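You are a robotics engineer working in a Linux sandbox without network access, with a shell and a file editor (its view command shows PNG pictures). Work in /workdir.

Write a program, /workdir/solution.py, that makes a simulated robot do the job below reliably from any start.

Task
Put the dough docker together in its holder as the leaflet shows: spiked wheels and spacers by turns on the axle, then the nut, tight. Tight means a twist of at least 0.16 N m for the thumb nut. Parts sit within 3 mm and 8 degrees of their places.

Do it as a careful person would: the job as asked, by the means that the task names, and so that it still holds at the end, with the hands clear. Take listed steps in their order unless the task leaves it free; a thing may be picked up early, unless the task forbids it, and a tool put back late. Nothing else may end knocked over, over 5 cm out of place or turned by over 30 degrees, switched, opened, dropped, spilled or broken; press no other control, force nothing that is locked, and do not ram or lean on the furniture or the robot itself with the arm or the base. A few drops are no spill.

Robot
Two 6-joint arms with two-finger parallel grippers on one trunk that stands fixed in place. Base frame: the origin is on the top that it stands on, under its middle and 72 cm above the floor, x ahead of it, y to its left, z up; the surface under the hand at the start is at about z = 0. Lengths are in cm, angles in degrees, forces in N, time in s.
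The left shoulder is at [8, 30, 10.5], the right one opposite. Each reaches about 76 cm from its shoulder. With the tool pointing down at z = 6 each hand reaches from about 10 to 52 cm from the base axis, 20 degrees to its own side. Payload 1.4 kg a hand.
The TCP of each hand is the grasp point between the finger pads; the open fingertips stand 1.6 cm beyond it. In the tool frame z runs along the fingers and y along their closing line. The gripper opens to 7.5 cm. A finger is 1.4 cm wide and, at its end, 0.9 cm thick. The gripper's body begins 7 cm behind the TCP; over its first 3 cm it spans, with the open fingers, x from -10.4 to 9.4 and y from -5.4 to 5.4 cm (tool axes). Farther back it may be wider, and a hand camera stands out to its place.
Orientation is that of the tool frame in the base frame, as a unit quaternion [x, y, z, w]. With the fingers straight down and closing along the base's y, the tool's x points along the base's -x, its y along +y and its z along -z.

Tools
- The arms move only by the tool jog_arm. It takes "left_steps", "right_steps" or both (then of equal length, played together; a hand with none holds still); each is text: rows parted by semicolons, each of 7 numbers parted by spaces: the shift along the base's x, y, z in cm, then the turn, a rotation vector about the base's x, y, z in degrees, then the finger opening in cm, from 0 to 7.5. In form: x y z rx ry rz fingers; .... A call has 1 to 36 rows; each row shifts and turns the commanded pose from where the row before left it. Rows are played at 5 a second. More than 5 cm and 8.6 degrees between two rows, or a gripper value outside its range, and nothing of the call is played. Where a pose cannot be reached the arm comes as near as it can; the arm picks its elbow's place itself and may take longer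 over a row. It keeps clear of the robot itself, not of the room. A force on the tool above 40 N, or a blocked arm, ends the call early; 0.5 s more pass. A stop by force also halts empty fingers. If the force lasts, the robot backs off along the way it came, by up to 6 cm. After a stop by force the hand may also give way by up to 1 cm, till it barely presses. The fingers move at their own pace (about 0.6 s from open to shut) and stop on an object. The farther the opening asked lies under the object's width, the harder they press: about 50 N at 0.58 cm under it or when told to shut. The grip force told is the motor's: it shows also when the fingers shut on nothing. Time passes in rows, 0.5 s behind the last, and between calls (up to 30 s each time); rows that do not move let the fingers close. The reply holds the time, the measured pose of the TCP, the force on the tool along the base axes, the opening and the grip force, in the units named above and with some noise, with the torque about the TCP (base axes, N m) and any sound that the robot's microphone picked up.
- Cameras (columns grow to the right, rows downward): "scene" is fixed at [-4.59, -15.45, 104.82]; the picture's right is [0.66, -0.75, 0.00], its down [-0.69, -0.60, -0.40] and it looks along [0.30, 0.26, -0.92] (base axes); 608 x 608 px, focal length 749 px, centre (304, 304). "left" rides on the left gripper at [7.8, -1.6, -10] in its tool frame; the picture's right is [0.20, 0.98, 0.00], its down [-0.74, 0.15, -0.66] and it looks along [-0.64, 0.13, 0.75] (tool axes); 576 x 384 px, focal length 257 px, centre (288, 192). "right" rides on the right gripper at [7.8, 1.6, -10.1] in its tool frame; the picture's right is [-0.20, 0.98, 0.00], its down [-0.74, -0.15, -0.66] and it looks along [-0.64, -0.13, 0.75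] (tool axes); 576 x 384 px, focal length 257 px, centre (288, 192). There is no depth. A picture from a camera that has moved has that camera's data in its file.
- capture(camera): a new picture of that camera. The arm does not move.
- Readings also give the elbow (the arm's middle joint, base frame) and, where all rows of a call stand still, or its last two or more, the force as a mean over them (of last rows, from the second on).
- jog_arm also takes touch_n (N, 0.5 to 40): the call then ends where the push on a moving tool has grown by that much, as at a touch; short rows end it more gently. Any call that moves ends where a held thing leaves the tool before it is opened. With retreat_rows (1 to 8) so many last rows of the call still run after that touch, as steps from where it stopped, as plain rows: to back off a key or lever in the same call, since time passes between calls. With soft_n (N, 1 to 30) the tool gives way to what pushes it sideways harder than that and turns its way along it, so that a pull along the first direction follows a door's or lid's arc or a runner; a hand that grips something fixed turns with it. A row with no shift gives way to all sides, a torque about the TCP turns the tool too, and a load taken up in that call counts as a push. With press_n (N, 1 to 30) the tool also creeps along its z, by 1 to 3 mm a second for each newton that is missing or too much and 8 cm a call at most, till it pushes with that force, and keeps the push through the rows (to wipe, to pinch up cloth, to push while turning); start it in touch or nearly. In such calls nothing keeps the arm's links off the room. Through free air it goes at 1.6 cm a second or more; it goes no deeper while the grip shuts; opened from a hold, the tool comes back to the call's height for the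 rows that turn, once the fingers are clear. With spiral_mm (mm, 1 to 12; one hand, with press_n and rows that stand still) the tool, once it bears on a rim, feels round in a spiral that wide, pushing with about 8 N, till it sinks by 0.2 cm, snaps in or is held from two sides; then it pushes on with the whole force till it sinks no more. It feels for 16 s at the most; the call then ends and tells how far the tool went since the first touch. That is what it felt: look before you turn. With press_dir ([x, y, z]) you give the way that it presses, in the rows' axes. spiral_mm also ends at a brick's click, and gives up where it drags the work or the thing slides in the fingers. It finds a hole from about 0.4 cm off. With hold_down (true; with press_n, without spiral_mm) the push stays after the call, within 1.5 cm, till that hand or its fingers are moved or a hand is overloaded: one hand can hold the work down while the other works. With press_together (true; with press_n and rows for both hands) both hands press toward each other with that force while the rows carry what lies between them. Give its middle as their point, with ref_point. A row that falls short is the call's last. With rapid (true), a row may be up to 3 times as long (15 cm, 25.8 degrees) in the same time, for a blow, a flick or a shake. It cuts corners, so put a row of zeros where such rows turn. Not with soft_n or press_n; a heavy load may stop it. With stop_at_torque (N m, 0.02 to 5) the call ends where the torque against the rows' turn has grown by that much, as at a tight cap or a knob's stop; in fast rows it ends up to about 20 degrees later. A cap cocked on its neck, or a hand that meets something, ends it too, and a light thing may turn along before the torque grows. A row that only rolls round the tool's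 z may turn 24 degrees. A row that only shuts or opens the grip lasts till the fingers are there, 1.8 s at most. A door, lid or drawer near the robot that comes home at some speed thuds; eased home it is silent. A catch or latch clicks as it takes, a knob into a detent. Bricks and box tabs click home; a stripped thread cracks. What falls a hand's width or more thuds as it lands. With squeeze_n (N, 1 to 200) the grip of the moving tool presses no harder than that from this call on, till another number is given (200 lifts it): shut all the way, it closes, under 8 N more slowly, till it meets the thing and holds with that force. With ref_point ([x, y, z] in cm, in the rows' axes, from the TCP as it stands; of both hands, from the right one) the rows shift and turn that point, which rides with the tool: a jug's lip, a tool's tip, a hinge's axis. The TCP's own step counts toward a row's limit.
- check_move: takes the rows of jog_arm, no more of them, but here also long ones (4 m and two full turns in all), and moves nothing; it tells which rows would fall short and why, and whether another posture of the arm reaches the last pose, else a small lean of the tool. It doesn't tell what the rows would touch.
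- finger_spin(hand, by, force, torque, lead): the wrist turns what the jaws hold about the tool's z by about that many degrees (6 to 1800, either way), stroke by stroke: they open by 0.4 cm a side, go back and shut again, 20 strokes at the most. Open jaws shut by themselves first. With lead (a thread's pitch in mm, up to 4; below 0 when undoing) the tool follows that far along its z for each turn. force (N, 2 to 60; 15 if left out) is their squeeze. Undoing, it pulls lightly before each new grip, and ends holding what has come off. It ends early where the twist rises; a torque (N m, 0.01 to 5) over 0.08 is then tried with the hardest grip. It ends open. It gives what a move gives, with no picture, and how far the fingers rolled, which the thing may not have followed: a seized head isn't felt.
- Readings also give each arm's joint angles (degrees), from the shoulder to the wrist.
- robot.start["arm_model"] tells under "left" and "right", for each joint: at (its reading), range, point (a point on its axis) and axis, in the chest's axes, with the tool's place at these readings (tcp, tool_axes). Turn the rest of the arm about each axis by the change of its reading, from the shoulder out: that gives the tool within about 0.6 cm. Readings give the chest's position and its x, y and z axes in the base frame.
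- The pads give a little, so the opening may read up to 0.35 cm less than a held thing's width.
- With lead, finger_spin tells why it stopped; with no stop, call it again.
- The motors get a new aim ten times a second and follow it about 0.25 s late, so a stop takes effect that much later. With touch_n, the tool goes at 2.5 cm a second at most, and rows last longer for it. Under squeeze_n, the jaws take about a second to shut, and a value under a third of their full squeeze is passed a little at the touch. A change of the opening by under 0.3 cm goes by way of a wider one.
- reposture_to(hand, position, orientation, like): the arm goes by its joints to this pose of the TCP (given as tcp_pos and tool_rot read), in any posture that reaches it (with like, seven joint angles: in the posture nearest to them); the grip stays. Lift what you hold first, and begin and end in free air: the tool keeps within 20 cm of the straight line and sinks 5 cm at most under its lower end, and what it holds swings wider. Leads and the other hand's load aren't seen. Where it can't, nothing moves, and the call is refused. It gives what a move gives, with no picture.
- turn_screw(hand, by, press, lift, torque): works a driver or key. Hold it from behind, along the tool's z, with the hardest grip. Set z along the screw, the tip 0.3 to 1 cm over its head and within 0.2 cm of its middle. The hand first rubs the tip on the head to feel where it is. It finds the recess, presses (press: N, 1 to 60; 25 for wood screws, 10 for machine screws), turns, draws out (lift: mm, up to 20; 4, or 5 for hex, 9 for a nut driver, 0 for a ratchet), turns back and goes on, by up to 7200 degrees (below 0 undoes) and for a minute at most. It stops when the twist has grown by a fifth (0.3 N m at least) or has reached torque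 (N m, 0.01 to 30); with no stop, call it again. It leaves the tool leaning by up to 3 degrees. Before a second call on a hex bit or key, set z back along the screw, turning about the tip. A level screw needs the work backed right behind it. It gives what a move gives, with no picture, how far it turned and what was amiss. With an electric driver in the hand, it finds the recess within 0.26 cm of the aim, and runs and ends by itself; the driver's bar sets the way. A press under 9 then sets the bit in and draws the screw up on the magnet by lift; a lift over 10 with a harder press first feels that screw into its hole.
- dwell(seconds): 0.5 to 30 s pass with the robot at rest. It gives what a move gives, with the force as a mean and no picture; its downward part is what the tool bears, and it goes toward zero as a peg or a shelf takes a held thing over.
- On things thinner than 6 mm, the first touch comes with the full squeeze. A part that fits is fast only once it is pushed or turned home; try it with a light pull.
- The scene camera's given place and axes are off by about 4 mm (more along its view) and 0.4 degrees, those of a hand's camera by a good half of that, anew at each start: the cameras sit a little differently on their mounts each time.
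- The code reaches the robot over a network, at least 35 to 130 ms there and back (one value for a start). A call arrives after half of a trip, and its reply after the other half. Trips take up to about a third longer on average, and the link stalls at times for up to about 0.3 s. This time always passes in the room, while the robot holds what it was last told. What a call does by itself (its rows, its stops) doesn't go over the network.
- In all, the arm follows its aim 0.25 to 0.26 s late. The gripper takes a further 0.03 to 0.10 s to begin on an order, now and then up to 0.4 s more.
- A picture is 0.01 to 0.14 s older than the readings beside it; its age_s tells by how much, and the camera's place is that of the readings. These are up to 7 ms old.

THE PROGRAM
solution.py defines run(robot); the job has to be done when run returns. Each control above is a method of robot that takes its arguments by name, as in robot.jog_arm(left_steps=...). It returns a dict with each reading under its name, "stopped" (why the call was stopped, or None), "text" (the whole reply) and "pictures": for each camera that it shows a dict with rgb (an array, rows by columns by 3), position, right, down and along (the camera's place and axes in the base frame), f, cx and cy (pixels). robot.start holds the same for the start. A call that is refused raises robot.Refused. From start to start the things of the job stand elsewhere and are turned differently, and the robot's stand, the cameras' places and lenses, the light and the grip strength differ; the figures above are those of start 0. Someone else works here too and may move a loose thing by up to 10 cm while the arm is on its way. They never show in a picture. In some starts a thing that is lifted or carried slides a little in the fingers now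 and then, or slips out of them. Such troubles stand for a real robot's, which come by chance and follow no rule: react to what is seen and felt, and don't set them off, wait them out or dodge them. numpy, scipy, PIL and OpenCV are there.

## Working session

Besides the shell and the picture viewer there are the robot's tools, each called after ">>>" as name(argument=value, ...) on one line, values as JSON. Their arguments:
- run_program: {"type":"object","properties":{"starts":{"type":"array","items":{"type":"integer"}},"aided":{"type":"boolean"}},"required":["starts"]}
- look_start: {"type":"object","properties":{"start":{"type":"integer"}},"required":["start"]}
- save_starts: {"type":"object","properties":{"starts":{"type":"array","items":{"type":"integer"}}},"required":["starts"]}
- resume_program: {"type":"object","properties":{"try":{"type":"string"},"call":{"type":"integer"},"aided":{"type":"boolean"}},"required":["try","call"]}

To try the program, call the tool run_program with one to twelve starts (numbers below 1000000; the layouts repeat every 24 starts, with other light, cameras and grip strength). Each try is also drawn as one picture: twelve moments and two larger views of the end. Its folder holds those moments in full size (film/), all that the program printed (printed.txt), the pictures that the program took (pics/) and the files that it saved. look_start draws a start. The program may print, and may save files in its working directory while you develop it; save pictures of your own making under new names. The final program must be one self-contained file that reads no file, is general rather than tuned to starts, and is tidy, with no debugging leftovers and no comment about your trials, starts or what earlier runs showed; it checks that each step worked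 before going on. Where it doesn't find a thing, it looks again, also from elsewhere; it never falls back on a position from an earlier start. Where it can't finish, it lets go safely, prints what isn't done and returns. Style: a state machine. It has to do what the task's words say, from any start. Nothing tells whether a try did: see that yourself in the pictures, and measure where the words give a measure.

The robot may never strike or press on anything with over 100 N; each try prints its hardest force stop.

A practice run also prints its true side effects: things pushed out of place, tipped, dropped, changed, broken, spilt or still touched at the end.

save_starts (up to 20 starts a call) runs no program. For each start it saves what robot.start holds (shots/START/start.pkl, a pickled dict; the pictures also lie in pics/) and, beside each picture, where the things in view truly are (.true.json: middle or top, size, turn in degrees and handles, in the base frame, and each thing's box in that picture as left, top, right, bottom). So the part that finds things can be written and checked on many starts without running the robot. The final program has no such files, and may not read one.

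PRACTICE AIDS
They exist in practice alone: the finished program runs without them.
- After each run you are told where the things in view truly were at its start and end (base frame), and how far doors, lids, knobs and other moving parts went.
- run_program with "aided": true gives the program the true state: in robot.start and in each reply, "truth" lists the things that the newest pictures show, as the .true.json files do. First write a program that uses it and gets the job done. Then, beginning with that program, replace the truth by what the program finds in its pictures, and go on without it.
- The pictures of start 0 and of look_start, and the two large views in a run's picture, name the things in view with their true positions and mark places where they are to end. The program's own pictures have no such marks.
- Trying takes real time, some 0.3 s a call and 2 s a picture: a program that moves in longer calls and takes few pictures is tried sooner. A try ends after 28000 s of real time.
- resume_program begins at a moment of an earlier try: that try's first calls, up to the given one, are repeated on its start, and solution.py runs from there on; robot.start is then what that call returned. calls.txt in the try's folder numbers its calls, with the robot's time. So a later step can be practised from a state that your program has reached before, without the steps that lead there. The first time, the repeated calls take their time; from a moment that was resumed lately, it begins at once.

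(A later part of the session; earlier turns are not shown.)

```bash
cd /workdir; cat src/a_head.py src/b_chain.py src/c_things.py src/d_view.py
```

```text
"""Put the dough docker together: wheels and spacers by turns on the axle, then the nut, tight.

Lengths are in cm and angles in degrees.  Poses are 4 x 4 matrices in the base frame.
"""
from contextlib import suppress
from dataclasses import dataclass
from enum import Enum, auto

import cv2
import numpy as np
from scipy import ndimage
from scipy.spatial.transform import Rotation

HANDS = ("left", "right")
UP = np.array([0.0, 0.0, 1.0])


# ---------------------------------------------------------------- geometry

def norm(v):
    return np.linalg.norm(v, axis=-1)


def unit(v):
    return v / norm(v)[..., None]


def rotation(vector):
    vector = np.asarray(vector, float)
    return Rotation.from_rotvec(vector.reshape(-1, 3), degrees=True).as_matrix().reshape(*vector.shape, 3)


def turn_between(a, b):
    """The rotation vector, about the base axes, that turns pose a into pose b."""
    change = b[..., :3, :3] @ np.swapaxes(a[..., :3, :3], -1, -2)
    return Rotation.from_matrix(change.reshape(-1, 3, 3)).as_rotvec(degrees=True).reshape(change.shape[:-1])


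def pose(place=(0, 0, 0), axes=np.eye(3)):
    place = np.asarray(place, float)
    result = np.zeros((*np.broadcast_shapes(place.shape[:-1], axes.shape[:-2]), 4, 4))
    result[..., :3, :3], result[..., :3, 3], result[..., 3, 3] = axes, place, 1
    return result


def carry(frame, points):
    """Points given in a frame, in the coordinates that the frame is given in."""
    return np.asarray(points, float) @ np.swapaxes(frame[..., :3, :3], -1, -2) + (
        frame[..., None, :3, 3] if np.ndim(points) > 1 else frame[..., :3, 3])


def heading(azimuth):
    angle = np.radians(azimuth)
    return np.stack([np.cos(angle), np.sin(angle), np.zeros_like(angle)], -1)


def bearing(vector):
    return np.degrees(np.arctan2(vector[..., 1], vector[..., 0]))


def hand_axes(azimuth, lean):
    """Tool axes with level closing line and the fingers leaning from straight down toward an azimuth."""
    return rotation(np.multiply.outer(azimuth, UP)) @ rotation(np.multiply.outer(180 - lean, [0, 1, 0]))


# ---------------------------------------------------------------- kinematics

LINK_MASS = np.array([1.5, 1.0, 0.45, 0.4, 0.7])
JOINT_MARGIN = 2.5


class Chain:
    """Kinematics of one arm.

    `error` holds six numbers each for the joints' zero offsets, their sag under weight, their backlash,
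    and the turn and shift of the arm's foot.
    """

    def __init__(self, model, chest):
        self.joints = [i for i, (low, high) in enumerate(model["range"]) if high > low]
        self.at, self.range, points, axes = (np.array(model[key], float)[self.joints]
                                             for key in ("at", "range", "point", "axis"))
        self.points, self.axes = carry(chest, points), unit(axes @ chest[:3, :3].T)
        self.tool = chest @ pose(model["tcp"], Rotation.from_matrix(np.transpose(model["tool_axes"])).as_matrix())
        self.foot = self.points[0] * [1, 1, 0]
        self.error = np.zeros((4, 6))

    def forward(self, q):
        """The tool's pose, and a point on and the direction of each joint's axis."""
        turns = rotation((q - self.at)[..., None] * self.axes)
        links = pose(self.points - (turns @ self.points[..., None])[..., 0], turns)
        for i in range(1, 6):
            links[..., i, :, :] = links[..., i - 1, :, :] @ links[..., i, :, :]
        points = (links[..., :3, :3] @ self.points[..., None])[..., 0] + links[..., :3, 3]
        return links[..., 5, :, :] @ self.tool, points, (links[..., :3, :3] @ self.axes[..., None])[..., 0]

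    def load(self, q):
        """The torque of the arm's weight about each joint, in N m."""
        tool, points, axes = self.forward(q)
        ends = np.concatenate([points[..., 2:, :], (points[..., 5:, :] + tool[..., None, :3, 3]) / 2], -2)
        moments = LINK_MASS[:, None] * (points[..., 1:, :] + ends) / 2
        beyond = np.triu(np.ones((6, 5)), -1)
        levers = beyond @ moments - (beyond @ LINK_MASS)[:, None] * points
        return np.sum(axes * np.cross(levers, -0.098 * UP), -1)

    def less_backlash(self, reading, way):
        """The joints' angles; `way` tells, from -1 to 1, which way each moved last."""
        return reading - self.error[2] * way

    def true(self, q):
        """As forward, for the arm as it truly stands."""
        offset, sag, _, foot = self.error
        tool, points, axes = self.forward(q + offset + sag * self.load(q))
        seat = pose(self.foot + foot[3:], rotation(foot[:3])) @ pose(-self.foot)
        return seat @ tool, carry(seat, points), axes @ seat[:3, :3].T

    def solve(self, target, seed=None):
        """Angles that truly give the target pose(s), and the misses left in place and in direction."""
        if seed is None:
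            swing = (bearing(target[..., :3, 3] - self.foot) - bearing(self.tool[:3, 3] - self.foot)) * self.axes[0, 2]
            seed = np.stack(np.broadcast_arrays(self.at[0] + swing, 5.0, 110.0, 50.0, 90.0, 0.0), -1)
        q = np.array(np.broadcast_to(seed, (*target.shape[:-2], 6)))
        low, high = self.range[:, 0] + JOINT_MARGIN, self.range[:, 1] - JOINT_MARGIN
        for _ in range(40):
            tool, points, axes = self.true(q)
            shift, twist = target[..., :3, 3] - tool[..., :3, 3], turn_between(tool, target)
            miss = np.concatenate([shift, 0.05 * twist], -1)[..., None]
            slope = np.concatenate([np.radians(np.cross(axes, tool[..., None, :3, 3] - points)), 0.05 * axes], -1)
            for _ in range(2):
                step = np.linalg.solve(slope @ np.swapaxes(slope, -1, -2) + 1e-5 * np.eye(6), slope @ miss)[..., 0]
                slope = slope * ~(((q <= low) & (step < 0)) | ((q >= high) & (step > 0)))[..., None]
            largest = np.abs(step).max(-1, keepdims=True)
            q = np.clip(q + step * 25 / np.maximum(largest, 25), low, high)
            if largest.max() < 0.005:
                break
        return q, norm(shift), norm(twist)


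# ---------------------------------------------------------------- the things of the job

def ring(radius, z=0.0, count=32):
    return radius * heading(np.arange(count) * 360 / count) + z * UP


def drum(radius, low, high, top_radius=None, count=32):
    return np.vstack([ring(radius, low, count), ring(top_radius or radius, high, count)])


def block(x0, x1, y0, y1, z0, z1):
    return np.array([(x, y, z) for x in (x0, x1) for y in (y0, y1) for z in (z0, z1)], float)


@dataclass(frozen=True, eq=False)
class Kind:
    name: str
    radius: float
    height: float
    solids: list            # convex pieces about the middle
    core: float = 0.0       # radius of what is solid seen from above
    widths: tuple = ()      # finger openings that a good grip reads
    opening: float = 0.0
    sure_fit: float = 0.0   # how well its silhouette must fit where it is not expected
    period: float = 0.0     # the turn after which it looks the same; 0 if round

    @property
    def rim(self):
        """How high the bore's dark mouth lies over the underside."""
        return self.height - 0.08


SPIKE = drum(0.42, 1.75, 2.9, 0.13, 12) @ rotation([0, 90, 0]).T
WHEEL = Kind("wheel", 2.9, 1.4, [drum(1.8, -0.5, 0.5), drum(1.0, -0.7, 0.7)]
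             + [SPIKE @ rotation(30 * k * UP).T for k in range(12)], 1.9, (5.2, 6.0), 7.2, 0.7, 30)
SPACER = Kind("spacer", 0.95, 1.2, [drum(0.95, -0.6, 0.6)], 0.9, (1.5, 2.0), 3.4, 0.8)
NUT = Kind("nut", 1.6, 1.7, [drum(1.6, -0.45, 0.85)], 1.5, (2.85, 3.3), 4.6, 0.83)
THREAD = Kind("thread", 0.4, 1.4, [np.vstack([drum(0.4, -1.4, -0.1), ring(0.3)])])
BORE = Kind("bore", 0.43, 0.0, [ring(0.43)])
ORDER = [WHEEL, SPACER] * 4 + [WHEEL, NUT]

# The holder with the frame in it, in axes at the foot of the axle with x along the handle.
PLATE = block(-4, 16.5, -3.5, 3.5, 0, 1)
HANDLE = block(6.6, 17.8, -1.2, 1.2, 6.7, 9.1)
HOLDER = [PLATE, HANDLE, block(-2, 5, -2, 2, 0, 2), block(3.6, 6.6, -2.2, 2.2, 0, 8.4),
          block(12.7, 14.7, -2.3, 2.3, 0, 9.1)]
SEATS = 2.0 + np.cumsum([0] + [kind.height for kind in ORDER])      # where each part's underside belongs
AXLE_TOP = 15.4

# The hand's camera, its bracket and the wrist's motor, in the tool frame.
HAND_REAR = [block(7, 9.6, -2.9, 2.9, -12, -9), block(0, 7, -1, 1, -12.5, -11), block(-14, -8, -3, 3, -18, -13)]


def hand_solids(opening):
    """Convex pieces of a gripper, in its tool frame."""
    blade = [(0.6, 1.7, 0.45), (-0.7, 1.7, 0.45), (0.7, 0.8, 0.9), (1.3, -6.2, 2.6), (-5.5, -6.2, 2.6), (-5.5, -3.3, 1.6)]
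    heel = [(-5.5, -3.3, 1.6), (-9.3, -5.0, 1.6), (-9.4, -7.0, 2.0), (-5.5, -7.0, 2.6)]
    fingers = [np.array([(x, side * (opening / 2 + y), z) for x, z, thick in piece for y in (0, thick)])
               for piece in (blade, heel) for side in (-1, 1)]
    return fingers + [block(-9.4, 0.8, -4.8, 4.8, -8.7, -6.2), block(-7.2, -1.6, -2.8, 2.8, -16, -8.7)]


# ---------------------------------------------------------------- pictures

FAIR_FIT = 0.6          # how well a silhouette must fit to be taken for a thing that is expected there
GRID_STEP = 0.25
GRID = GRID_STEP * np.mgrid[-64:272, -304:304, 0:1][..., 0].transpose(1, 2, 0)      # the cells of maps of the table


def sample(image, spots, outside=0.0):
    spots = np.asarray(spots, np.float32)
    return cv2.remap(np.asarray(image, np.float32), spots.reshape(-1, spots.shape[-2], 2), None, cv2.INTER_LINEAR,
                     borderValue=outside).reshape(*spots.shape[:-1], *image.shape[2:])


def mean_within(image, inner, outer):
    """The mean of a map of the table over a ring round each cell."""
    steps = np.arange(-int(outer / GRID_STEP), int(outer / GRID_STEP) + 1) * GRID_STEP
    radius = np.hypot(*np.meshgrid(steps, steps))
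    kernel = ((radius >= inner) & (radius <= outer)).astype(np.float32)
    return cv2.filter2D(image, -1, kernel / kernel.sum())


class View:
    """One picture, with its colours taken relative to the table's wood."""

    def __init__(self, camera, picture, q=None, way=None):
        self.camera, self.q, self.way, self.tool, self.f = camera, q, way, None, picture["f"]
        self.middle = np.array([picture["cx"], picture["cy"]]) - 0.5
        axes = np.transpose([picture[key] for key in ("right", "down", "along")])
        self.told = self.pose = pose(picture["position"], Rotation.from_matrix(axes).as_matrix())
        self.sights, self.settled = [], False
        light = np.log(cv2.GaussianBlur(picture["rgb"].astype(np.float32), (0, 0), 0.7) + 4)
        warmth, bright = light[..., 0] - light[..., 2], light.mean(-1)
        green = light[..., 1] - bright
        wood = (warmth > 0.24) & (warmth < 0.8) & (np.abs(green - 0.03) < 0.06) & (bright > 3.8)
        for _ in range(3):
            tone = [np.median(image[wood]) if wood.any() else 0 for image in (warmth, green, bright)]
            wood = (np.abs(warmth - tone[0]) < 0.15) & (np.abs(green - tone[1]) < 0.05) & (bright > tone[2] - 0.9)
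        self.warmth, self.bright, self.wood = warmth - tone[0], bright - tone[2], wood
        self.hidden = np.zeros(wood.shape, np.uint8)

    def pixels(self, points):
        local = (points - self.pose[:3, 3]) @ self.pose[:3, :3]
        return self.middle + self.f * local[..., :2] / np.maximum(local[..., 2:], 0.5)

    def ray(self, pixel):
        return self.pose[:3, :3] @ np.append((pixel - self.middle) / self.f, 1)

    def at_height(self, pixel, z):
        ray = self.ray(pixel)
        return self.pose[:3, 3] + ray * (z - self.pose[2, 3]) / ray[2]

    def nearest(self, pixel, point):
        """The point of a pixel's ray that is nearest to another."""
        ray = unit(self.ray(pixel))
        return self.pose[:3, 3] + ray * ((point - self.pose[:3, 3]) @ ray)

    def plumb(self, pixel, point):
        """The point straight over or under another that comes nearest to a pixel."""
        rise = self.slope(point)[:, 2]
        return point + UP * ((pixel - self.pixels(point)) @ rise) / (rise @ rise)

    def slope(self, point):
        """How a point's pixel changes as the point moves."""
        x, y, z = (point - self.pose[:3, 3]) @ self.pose[:3, :3]
        return self.f / z * np.array([[1, 0, -x / z], [0, 1, -y / z]]) @ self.pose[:3, :3].T

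    def cover(self, solids, rim=0):
        """The pixels that some convex solids cover."""
        mask = np.zeros_like(self.hidden)
        for solid in solids:
            ahead = solid[(solid - self.pose[:3, 3]) @ self.pose[:3, 2] > 1]
            if len(ahead) > 2:
                cv2.fillConvexPoly(mask, cv2.convexHull(self.pixels(ahead).round().astype(np.int32)), 1)
        return cv2.dilate(mask, np.ones((2 * rim + 1,) * 2, np.uint8))

    def from_above(self, image, z=0.0, outside=0.0):
        return sample(image, self.pixels(GRID + z * UP), outside)

    def coloured_like(self, kind):
        grey = (self.warmth < -0.22) & (self.warmth > -0.7)
        return {WHEEL: grey & (self.bright > -0.15), SPACER: self.warmth < -0.8, THREAD: grey,
                NUT: (self.bright < -0.7) & (self.warmth > -0.75) & (self.warmth < 0.1)}[kind]

    def outline(self, solids):
        """Points on the silhouette of some convex solids, and the outward normals there."""
        spots = [self.pixels(solid) for solid in solids]
        corner = np.vstack(spots).min(0) - 1
        mask = np.zeros(np.minimum((np.vstack(spots).max(0) + 1 - corner) * 4, 2000).astype(int)[::-1], np.uint8)
        for spot in spots:
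            cv2.fillConvexPoly(mask, cv2.convexHull(((spot - corner) * 4).round().astype(np.int32)), 1)
        line = max(cv2.findContours(mask, cv2.RETR_EXTERNAL, cv2.CHAIN_APPROX_NONE)[0], key=len)[:, 0] / 4 + corner
        along = ndimage.gaussian_filter1d(line, 3, axis=0, order=1, mode="wrap")
        every = max(2, len(line) // 250)
        return line[::every], unit(along[::every, ::-1] * [-1, 1] + 1e-9)

    def match(self, kind, frame, reach):
        """Shift a thing's silhouette onto the edges in the picture: the shift in pixels, and the fit from 0 to 1."""
        points, normals = self.outline([carry(frame, solid) for solid in kind.solids])
        image, contrast = {NUT: (self.bright, 0.8), BORE: (self.bright, 0.6), SPACER: (self.warmth, 1.0)}.get(kind, (self.warmth, 0.4))
        edges = np.dstack([cv2.Sobel(image, -1, *way) for way in ((1, 0), (0, 1))]) * (0.5 / contrast)
        seen = sample(self.hidden, points, 1) < 0.5
        if seen.mean() < 0.35:
            return np.zeros(2), 0.0
        points, normals, shift = points[seen], normals[seen], np.zeros(2)
        for step, count in ((1.0, int(reach)), (0.3, 3), (0.06, 4)):
            steps = np.arange(-count, count + 1) * step
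            shifts = shift + np.stack(np.meshgrid(steps, steps), -1).reshape(-1, 2)
            fits = np.tanh(np.sum(sample(edges, points + shifts[:, None]) * normals, -1)).mean(1)
            shift = shifts[fits.argmax()]
        found = sample(edges, points + shift)
        return shift, np.mean(np.sum(found * normals, -1) / (norm(found) + 0.1))

    def measure(self, kind, place, reach=3, yaw=None):
        """Look for an upright thing near a place."""
        def trial(turn, within):
            return (*self.match(kind, pose(place, rotation(turn * UP)), within), turn)

        if kind.period and yaw is None:
            yaw = max((trial(turn, reach) for turn in np.arange(0, kind.period, 5)), key=lambda t: t[1])[2]
        turns = yaw + np.array([-2.0, 0, 2]) if kind.period else [0.0]
        shift, fit, yaw = max((trial(turn, reach) for turn in turns), key=lambda t: t[1])
        return Sight(kind, self.pixels(place) + shift, fit, yaw)

    def share(self, mask, z, inner, outer):
        """For each cell of the table, how much of what can be seen of a ring round it lies in a mask."""
        clear = self.hidden == 0
        within, seen = (mean_within(self.from_above(image, z), inner, outer) for image in (mask & clear, clear))
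        return within / np.maximum(seen, 0.6)

    def parts(self):
        """The parts that lie on the table in this picture."""
        found = []
        for kind in (WHEEL, SPACER, NUT):
            like, around = self.coloured_like(kind), (kind.radius + 0.6, kind.radius + 1.5)
            score = self.share(like, kind.height / 2, 0, kind.core) - self.share(like, kind.height / 2, *around)
            peaks = (score > 0.55) & (score == ndimage.maximum_filter(score, int(2 * kind.radius / GRID_STEP)))
            for place in GRID[peaks & (self.share(self.wood, 0, *around) > 0.4)] + kind.height / 2 * UP:
                scale = self.f / norm(place - self.pose[:3, 3])
                if scale * kind.radius > 4 and all(norm(self.pixels(place) - s.pixel) > scale for s in found):
                    sight = self.measure(kind, place, 2 + 0.5 * scale)
                    found.append(self.measure(kind, self.at_height(sight.pixel, place[2]), 1, sight.yaw))
        return [sight for sight in found if sight.fit > FAIR_FIT]


@dataclass(eq=False)
class Sight:
    kind: Kind
    pixel: np.ndarray
    fit: float
    yaw: float = 0.0
    mark: object = None
```

```bash
cd /workdir; cat src/e_world.py src/f_room.py; cat t13.py devhead.py devtail.py ev.sh o.sh
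```

```text
# ---------------------------------------------------------------- what is where, and how the readings err

# How far off each unknown may be: zero offsets, sag, backlash, the foot, and the camera's mount.
ARM_DOUBT = [1, 1, 1, 2.5, 2.5, 2.5] + [0.001, 0.1, 0.1, 0.3, 0.3, 0.3] + [0.12, 0.05, 0.05, 0.05, 0.1, 0.05] \
    + [0.4, 1.2, 0.2, 0.8, 0.3, 0.35] + [0.25] * 3 + [0.2] * 3
SCENE_DOUBT = [0.5] * 3 + [0.5, 0.5, 0.8]
SHAKE = np.array([0.06, 0.05, 0.05, 0.05, 0.06, 0.05])      # what the joints have of their own in one picture
SLOTS = {"left": slice(0, 30), "right": slice(30, 60), "scene": slice(60, 66)}


@dataclass(eq=False)
class Mark:
    """A thing that stands still while it is seen from several places."""
    kind: Kind
    place: np.ndarray
    yaw: float = 0.0
    there: bool = True
    sightings: int = 0


class World:
    """Fits the places of the things and the errors of arms and cameras to all pictures together."""

    def __init__(self, chains):
        self.chains, self.views, self.marks = chains, [], []
        self.doubt = np.array(ARM_DOUBT * 2 + SCENE_DOUBT)
        self.errors = np.zeros_like(self.doubt)
        self.spread = np.diag(self.doubt ** 2)

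    def loose(self, kind=None):
        return [m for m in self.marks if m.there and m.kind is not THREAD and kind in (None, m.kind)]

    def add(self, mark):
        self.marks.append(mark)
        self.spread = np.pad(self.spread, (0, 3))
        self.spread[-3:, -3:] = np.diag([1.0, 1.0, 0.0004])
        return mark

    def place_camera(self, view):
        """Set the view's true pose.  Returns how each error turns (radians) and shifts the camera."""
        errors = self.errors[SLOTS[view.camera]]
        view.pose = view.told @ pose(errors[-3:], rotation(errors[-6:-3]))
        turns, shifts = [], []

        def hinge(axes, through):
            turns.append(np.radians(axes))
            shifts.append(np.cross(through, np.radians(axes)))

        def free(frame):
            hinge(frame[:3, :3].T, frame[:3, 3])
            turns.append(np.zeros((3, 3)))
            shifts.append(frame[:3, :3].T)

        if view.camera in self.chains:
            chain = self.chains[view.camera]
            chain.error = errors[:24].reshape(4, 6)
            view.tool, points, axes = chain.true(chain.less_backlash(view.q, view.way))
            view.pose = view.tool @ np.linalg.inv(chain.forward(view.q)[0]) @ view.pose
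            for share in (np.ones(6), chain.load(view.q), -view.way):
                hinge(axes * share[:, None], points)
            free(pose(chain.foot))
        free(view.pose)
        return np.vstack(turns), np.vstack(shifts)

    def predict(self, view, marks):
        """The marks' pixels in a view, their slopes by all unknowns, and the covariance of their noise."""
        turns, shifts = self.place_camera(view)
        slopes, noise = np.zeros((len(marks), 2, len(self.spread))), []
        for slope, mark in zip(slopes, marks):
            by_place, column = view.slope(mark.place), len(self.errors) + 3 * self.marks.index(mark)
            slope[:, SLOTS[view.camera]] = -by_place @ (np.cross(turns, mark.place) + shifts).T
            slope[:, column:column + 3] = by_place
            noise += [0.2 ** 2 + (norm(by_place[0]) * (0.03 if mark.kind is THREAD else 0.012)) ** 2] * 2
        slopes = slopes.reshape(-1, len(self.spread))
        shake = slopes[:, SLOTS[view.camera]][:, :6] * SHAKE * (view.camera in self.chains)
        return np.array([view.pixels(m.place) for m in marks]).ravel(), slopes, np.diag(noise) + shake @ shake.T

    def adjust(self, rounds=2):
        for _ in range(rounds):
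            heights = [(0, 0, (AXLE_TOP if m.kind is THREAD else m.kind.height / 2) - m.place[2]) for m in self.marks]
            doubts = [(1, 1, 0.1 if m.kind is THREAD else 0.02) for m in self.marks]
            weights = np.append(self.doubt, doubts) ** -2.0
            normal, pull = np.diag(weights), weights * np.append(-self.errors, heights)
            for view in self.views:
                pixels, slopes, noise = self.predict(view, [s.mark for s in view.sights])
                miss = np.concatenate([s.pixel for s in view.sights]) - pixels
                if view.settled:
                    noise += np.diag(np.repeat(np.maximum(norm(miss.reshape(-1, 2)) - 1, 0) ** 2, 2))
                view.settled = True
                weighted = np.linalg.solve(noise, slopes).T
                normal, pull = normal + weighted @ slopes, pull + weighted @ miss
            self.spread = np.linalg.inv(normal)
            change, shifts = np.split(self.spread @ pull, [len(self.errors)])
            self.errors = self.errors + change
            for mark, shift in zip(self.marks, shifts.reshape(-1, 3)):
                mark.place = mark.place + shift
        for view in self.views:
            self.place_camera(view)

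    def pair(self, view, sights):
        """The largest set of (sight, mark) pairs that one camera pose explains."""
        marks = [m for m in self.loose() if (m.place - view.pose[:3, 3]) @ view.pose[:3, 2] > 3]
        if not marks:
            return []
        pixels, slopes, noise = self.predict(view, marks)
        options = [(s, m, slice(2 * i, 2 * i + 2)) for s in sights for i, m in enumerate(marks) if s.kind is m.kind]

        def grow(option, expected, spread):
            pairs, total = [], 0.0
            while True:
                misfit = {}
                for k, (sight, mark, rows) in enumerate(options):
                    if all(sight is not s and mark is not m for s, m in pairs) and (pairs or k == option):
                        miss = sight.pixel - expected[rows]
                        misfit[k] = miss @ np.linalg.solve(spread[rows, rows], miss)
                if not misfit or min(misfit.values()) > 16:
                    return len(pairs) - total / 40, pairs
                sight, mark, rows = options[min(misfit, key=misfit.get)]
                gain = spread[:, rows] @ np.linalg.inv(spread[rows, rows])
                expected, spread = expected + gain @ (sight.pixel - expected[rows]), spread - gain @ spread[rows]
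                pairs, total = pairs + [(sight, mark)], total + min(misfit.values())

        spread = slopes @ self.spread @ slopes.T + 4 * noise
        return max((grow(k, pixels, spread) for k in range(len(options))), key=lambda t: t[0], default=(0, []))[1]

    def include(self, view, sights):
        view.sights, view.settled = view.sights + sights, False
        if view.sights and view not in self.views:
            self.views = self.views[-119:] + [view]
        self.adjust()

    def absorb(self, view):
        """Bring the marks up to date with a picture of the table."""
        sights = view.parts()
        pairs = self.pair(view, sights)
        for sight, mark in pairs:
            sight.mark = mark
        self.include(view, [sight for sight, _ in pairs])
        for sight, mark in pairs:
            sight.pixel = view.measure(mark.kind, view.at_height(sight.pixel, mark.place[2]), 1, sight.yaw).pixel
            mark.yaw, mark.sightings = sight.yaw, mark.sightings + 1
        fresh = []
        if view.camera == "scene" or sum(v.camera == view.camera for v in self.views) > 2:
            steep = [sight for sight in sights if unit(view.ray(sight.pixel))[2] < -0.5]
            fresh = [sight for sight in steep if not sight.mark and sight.fit > sight.kind.sure_fit]
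            missed = [mark for mark in self.loose() if all(mark is not m for _, m in pairs)]
            for sight in fresh:
                sight.mark = self.add(Mark(sight.kind, view.at_height(sight.pixel, sight.kind.height / 2), sight.yaw))
            for mark in missed:
                spots = view.pixels(mark.place + ring(0.6 * mark.kind.core))
                replaced = any(norm(s.mark.place - mark.place) < s.kind.radius + mark.kind.core for s in fresh)
                mark.there = not replaced and sample(view.wood & (view.hidden == 0), spots).mean() < 0.8
        self.include(view, fresh)


# ---------------------------------------------------------------- room for the hands

def box_distance(points, box):
    """Level distance from a box's footprint, below zero inside it."""
    out = np.maximum(box.min(0)[:2] - points[..., :2], points[..., :2] - box.max(0)[:2])
    return norm(np.maximum(out, 0)) + np.minimum(out.max(-1), 0)


def on_map(cells, points, outside):
    return sample(cells, (points[..., 1::-1] - GRID[0, 0, 1::-1]) / GRID_STEP, outside)


def hand_points(opening):
    """Points all over a gripper and its camera, in the tool frame."""
    solids = hand_solids(opening) + HAND_REAR
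    shares = np.linspace(0, 0.5, 4)[:, None, None, None]
    points = np.vstack([(solid + shares * (solid[:, None] - solid)).reshape(-1, 3) for solid in solids])
    return points[np.unique(np.round(points / [0.7, 0.4, 0.7]), axis=0, return_index=True)[1]]


class Room:
    """The holder's place, and what else the hands must keep clear of."""

    def __init__(self, world):
        self.world, self.stack_top = world, 0.0
        feet = [chain.foot for chain in world.chains.values()]
        self.plates = [foot + block(-3.6, 3.6, -10, 10, 0, 0.8) for foot in feet]
        self.posts = [(foot, 5.0, 14.0) for foot in feet] + [(np.zeros(3), 5.3, 4.0), (np.zeros(3), 3.5, 14.0)]
        self.views, self.holder, self.unknown_distance = [], None, None

    def solids(self):
        """Convex pieces of the robot's stand and of the holder with the stack."""
        pieces = self.plates + [place + drum(radius, 0, top) for place, radius, top in self.posts]
        if self.holder is not None:
            pieces += [carry(self.holder, solid) for solid in HOLDER + [drum(WHEEL.radius, 0, self.stack_top)]]
        return pieces

    def add(self, view):
        self.views.append((view, cv2.erode(np.uint8(view.wood & (view.hidden == 0)), None)))
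        del self.views[30:-50]

    def bare_table(self):
        return ndimage.binary_opening(np.max([view.from_above(wood) for view, wood in self.views], 0) > 0.5, iterations=2)

    def find_holder(self):
        """Find a plate among bare wood with a blue handle over it."""
        height = HANDLE[:, 2].mean()
        blue = sum(view.from_above(view.coloured_like(SPACER), height) for view, _ in self.views)
        seen = sum(view.from_above(np.ones(wood.shape), height) for view, wood in self.views)
        maps = ((blue / np.maximum(seen, 1), HANDLE), (np.float32(~self.bare_table()), PLATE))
        around = GRID_STEP * np.mgrid[-80:81, -80:81, 0:1][..., 0].transpose(1, 2, 0)

        def trial(yaw):
            score = 0
            for cells, box in maps:
                distance = box_distance(around @ rotation(yaw * UP), box)
                inside, band = distance < 0, (distance > 0) & (distance < 1.5)
                score = score + cv2.filter2D(cells, -1, np.float32(inside / inside.sum() - band / band.sum()))
            return score.max(), yaw, GRID.reshape(-1, 3)[score.argmax()]

        rough = max(map(trial, np.arange(0, 360, 10.0)), key=lambda t: t[0])[1]
        score, yaw, place = max(map(trial, rough + np.arange(-6, 6.1)), key=lambda t: t[0])
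        note("holder", score, yaw, place)  #dev
        self.holder = pose(place, rotation(yaw * UP)) if score > 0.8 else None
        return self.holder is not None

    def find_obstacles(self):
        """Whatever is neither bare table nor a known thing is an obstacle of unknown height."""
        known = self.known_gaps(GRID, self.world.marks) < 1.2
        unknown = ndimage.binary_opening(~(self.bare_table() | known), iterations=2)
        self.unknown_distance = GRID_STEP * (ndimage.distance_transform_edt(~unknown)
                                             - ndimage.distance_transform_edt(unknown))

    def known_gaps(self, points, marks):
        """How far points are from the robot's stand, the holder, the stack and some loose parts."""
        local, axle = carry(np.linalg.inv(self.holder), points), self.holder[:3, 3]
        posts = self.posts + [(axle, 0.6, AXLE_TOP), (axle, WHEEL.radius, self.stack_top)] \
            + [(m.place, m.kind.radius, m.kind.height) for m in marks if m.kind is not THREAD]
        sides = [(box_distance(points, box), box[:, 2].max()) for box in self.plates] \
            + [(box_distance(local, box), box[:, 2].max()) for box in HOLDER] \
            + [(norm((points - place)[..., :2]) - radius, top) for place, radius, top in posts]
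        return np.min([np.maximum(side, points[..., 2] - top) for side, top in sides], 0)

    def clearance(self, tools, opening, target=None):
        """About how many cm a hand has to spare at these poses, and a merit for keeping clear even of tall obstacles."""
        local = hand_points(opening)
        points, margin = carry(tools, local), 0.06 * norm(local - [0, 0, 1.7])
        known = self.known_gaps(points, [mark for mark in self.world.loose() if mark is not target])
        side = on_map(self.unknown_distance, points, 10.0)
        low, high, tall = (np.min(np.maximum(side, points[..., 2] - top) - margin, -1) for top in (6, 11, 40))
        spare = np.minimum(np.min(known - margin, -1), low).clip(max=1.5)
        return spare, spare + 2 * spare.clip(max=0.3) + 0.4 * high.clip(max=1) + 0.1 * tall.clip(max=1)

    def in_sight(self, eyes, point):
        """Whether the holder and the stack leave the view from some places to a point free."""
        rays = point + np.linspace(0.1, 0.9, 15)[:, None] * (eyes[:, None] - point)
        return self.known_gaps(rays, []).min(-1) > 0.5
import pickle,sys,numpy as np
from scipy.spatial.transform import Rotation as R
np.set_printoptions(precision=2,suppress=True,linewidth=200)
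def trace(run,hand):
    L=pickle.load(open(f'runs/{run}/log.pkl','rb')); st=L[0][1]; p=np.array(st[hand+'_tcp_pos']); out=[]
    for i,e in enumerate(L[1:]):
        if e[0]=='reposture_to' and e[1]['hand']==hand: p=np.array(e[1]['position'])
        if e[0]=='jog_arm' and hand+'_steps' in e[1]:
            rows=np.array([r.split() for r in e[1][hand+'_steps'].split(';')],float); r=e[2]
            p=p+rows[:,:3].sum(0); m=np.array(r[hand+'_tcp_pos'])
            if r['stopped']: p=m.copy()
            extra=[l for l in r['text'].split('\n') if not l.startswith(('time','left_','right_','chest','left joints','right joints'))]
            out.append((i,r['time'],len(rows),m,m-p,r[hand+'_joint angles'],extra))
    return out
if __name__=='__main__':
    for o in trace(sys.argv[1],sys.argv[2])[int(sys.argv[3]):int(sys.argv[4])]: print(*o)

import sys, pickle, time, traceback
np.set_printoptions(precision=2, suppress=True, linewidth=220)
def note(*a): print(*a)
LIMIT = 6000
class Spy:
    def __init__(s, robot):
        s.robot, s.start, s.Refused, s.log, s.n, s.t0, s.count = robot, robot.start, robot.Refused, [('start', robot.start)], 0, time.time(), {}
        s.truth = {}; s.last = robot.start
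    def __getattr__(s, name):
        def call(**kw):
            if time.time() - s.t0 > LIMIT: raise TimeoutError
            t = time.time(); r = getattr(s.robot, name)(**kw); s.n += 1
            c = s.count.setdefault(name, [0, 0.]); c[0] += 1; c[1] += time.time() - t
            if 'time' in r: s.last = r
            if name == 'capture':
                kw = dict(kw, tag=s.n, read={k: v for k, v in s.last.items() if k not in ('pictures', 'text', 'truth')})
                s.truth = r.get('truth', [])
            if name != 'check_move': s.log.append((name, kw, r))
            return r
        return call

NAMES = {'wheel': 'spiked wheel', 'spacer': 'spacer', 'nut': 'thumb nut'}
_look = Job.look
def look(self, arm=None):
    v = _look(self, arm); spy = self.robot; v.n = spy.n; spy.log[-1][1].update(way=v.way, reading=v.q, pose=v.pose, tool=v.tool, held=self.held, tip=None if self.tip is None else self.tip.place, seated=self.seated, holder=self.room.holder)
    for p in spy.log[-1][2]['pictures'].values(): p['png'] = cv2.imencode('.png', p.pop('rgb'))[1]
    if spy.truth and self.seated < 10 and self.tip is not None:
        ts = [t for t in spy.truth if t['name'] == NAMES[self.kind.name] and t['centre'][2] > 1.2 and t['centre'][2] > SEATS[self.seated] - .3]
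        odd = [t for t in spy.truth if t['name'] in NAMES.values() and (3 < t["tilt"] < 177 or 1 < t['centre'][2] < 2.5) and t not in ts]
        print('   [%d' % spy.n, v.camera, [(t['centre'], t['tilt']) for t in ts], '' if self.held is None else carry(v.tool, self.held) - self.tip.place, ['ODD', [(t['name'], t['centre'], t['tilt']) for t in odd]] if odd else '', ']')
    else: print('   [%d' % spy.n, v.camera, ']')
    return v
Job.look = look
def run(robot):
    out = sys.stdout; sys.stdout = open('out.txt', 'w', buffering=1); spy = Spy(robot); job = Job(spy)
    try: job.run()
    except Exception: traceback.print_exc(file=sys.stdout)
    finally:
        s = 'seated %d tight %s setbacks %d real %.0f cpu %.0f sim %s %s' % (job.seated, job.tight, job.setbacks, time.time() - spy.t0, time.process_time(), spy.last['time'], {k: (a, round(b)) for k, (a, b) in spy.count.items()})
        print(s); print(s, file=out); pickle.dump(spy.log, open('log.pkl', 'wb'))
for d in runs/$1_start*; do echo "--- $d"; grep -E "^(grasp|thread|lower|verify|set_down|screw|tighten|recover|choose|search|level|look_round|survey|finish):|STOP|Trace|== (SEARCH|LEVEL|SET_DOWN)" $d/out.txt | grep -v "torque grew" | sed 's/  */ /g' | cut -c1-${2:-200} | uniq | head -${3:-30}; done
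# usage: o.sh run [width] [tail]
sed 's/  */ /g; s/\[ /[/g' /workdir/runs/$1/out.txt | cut -c1-${2:-170} | tail -${3:-1000}
```

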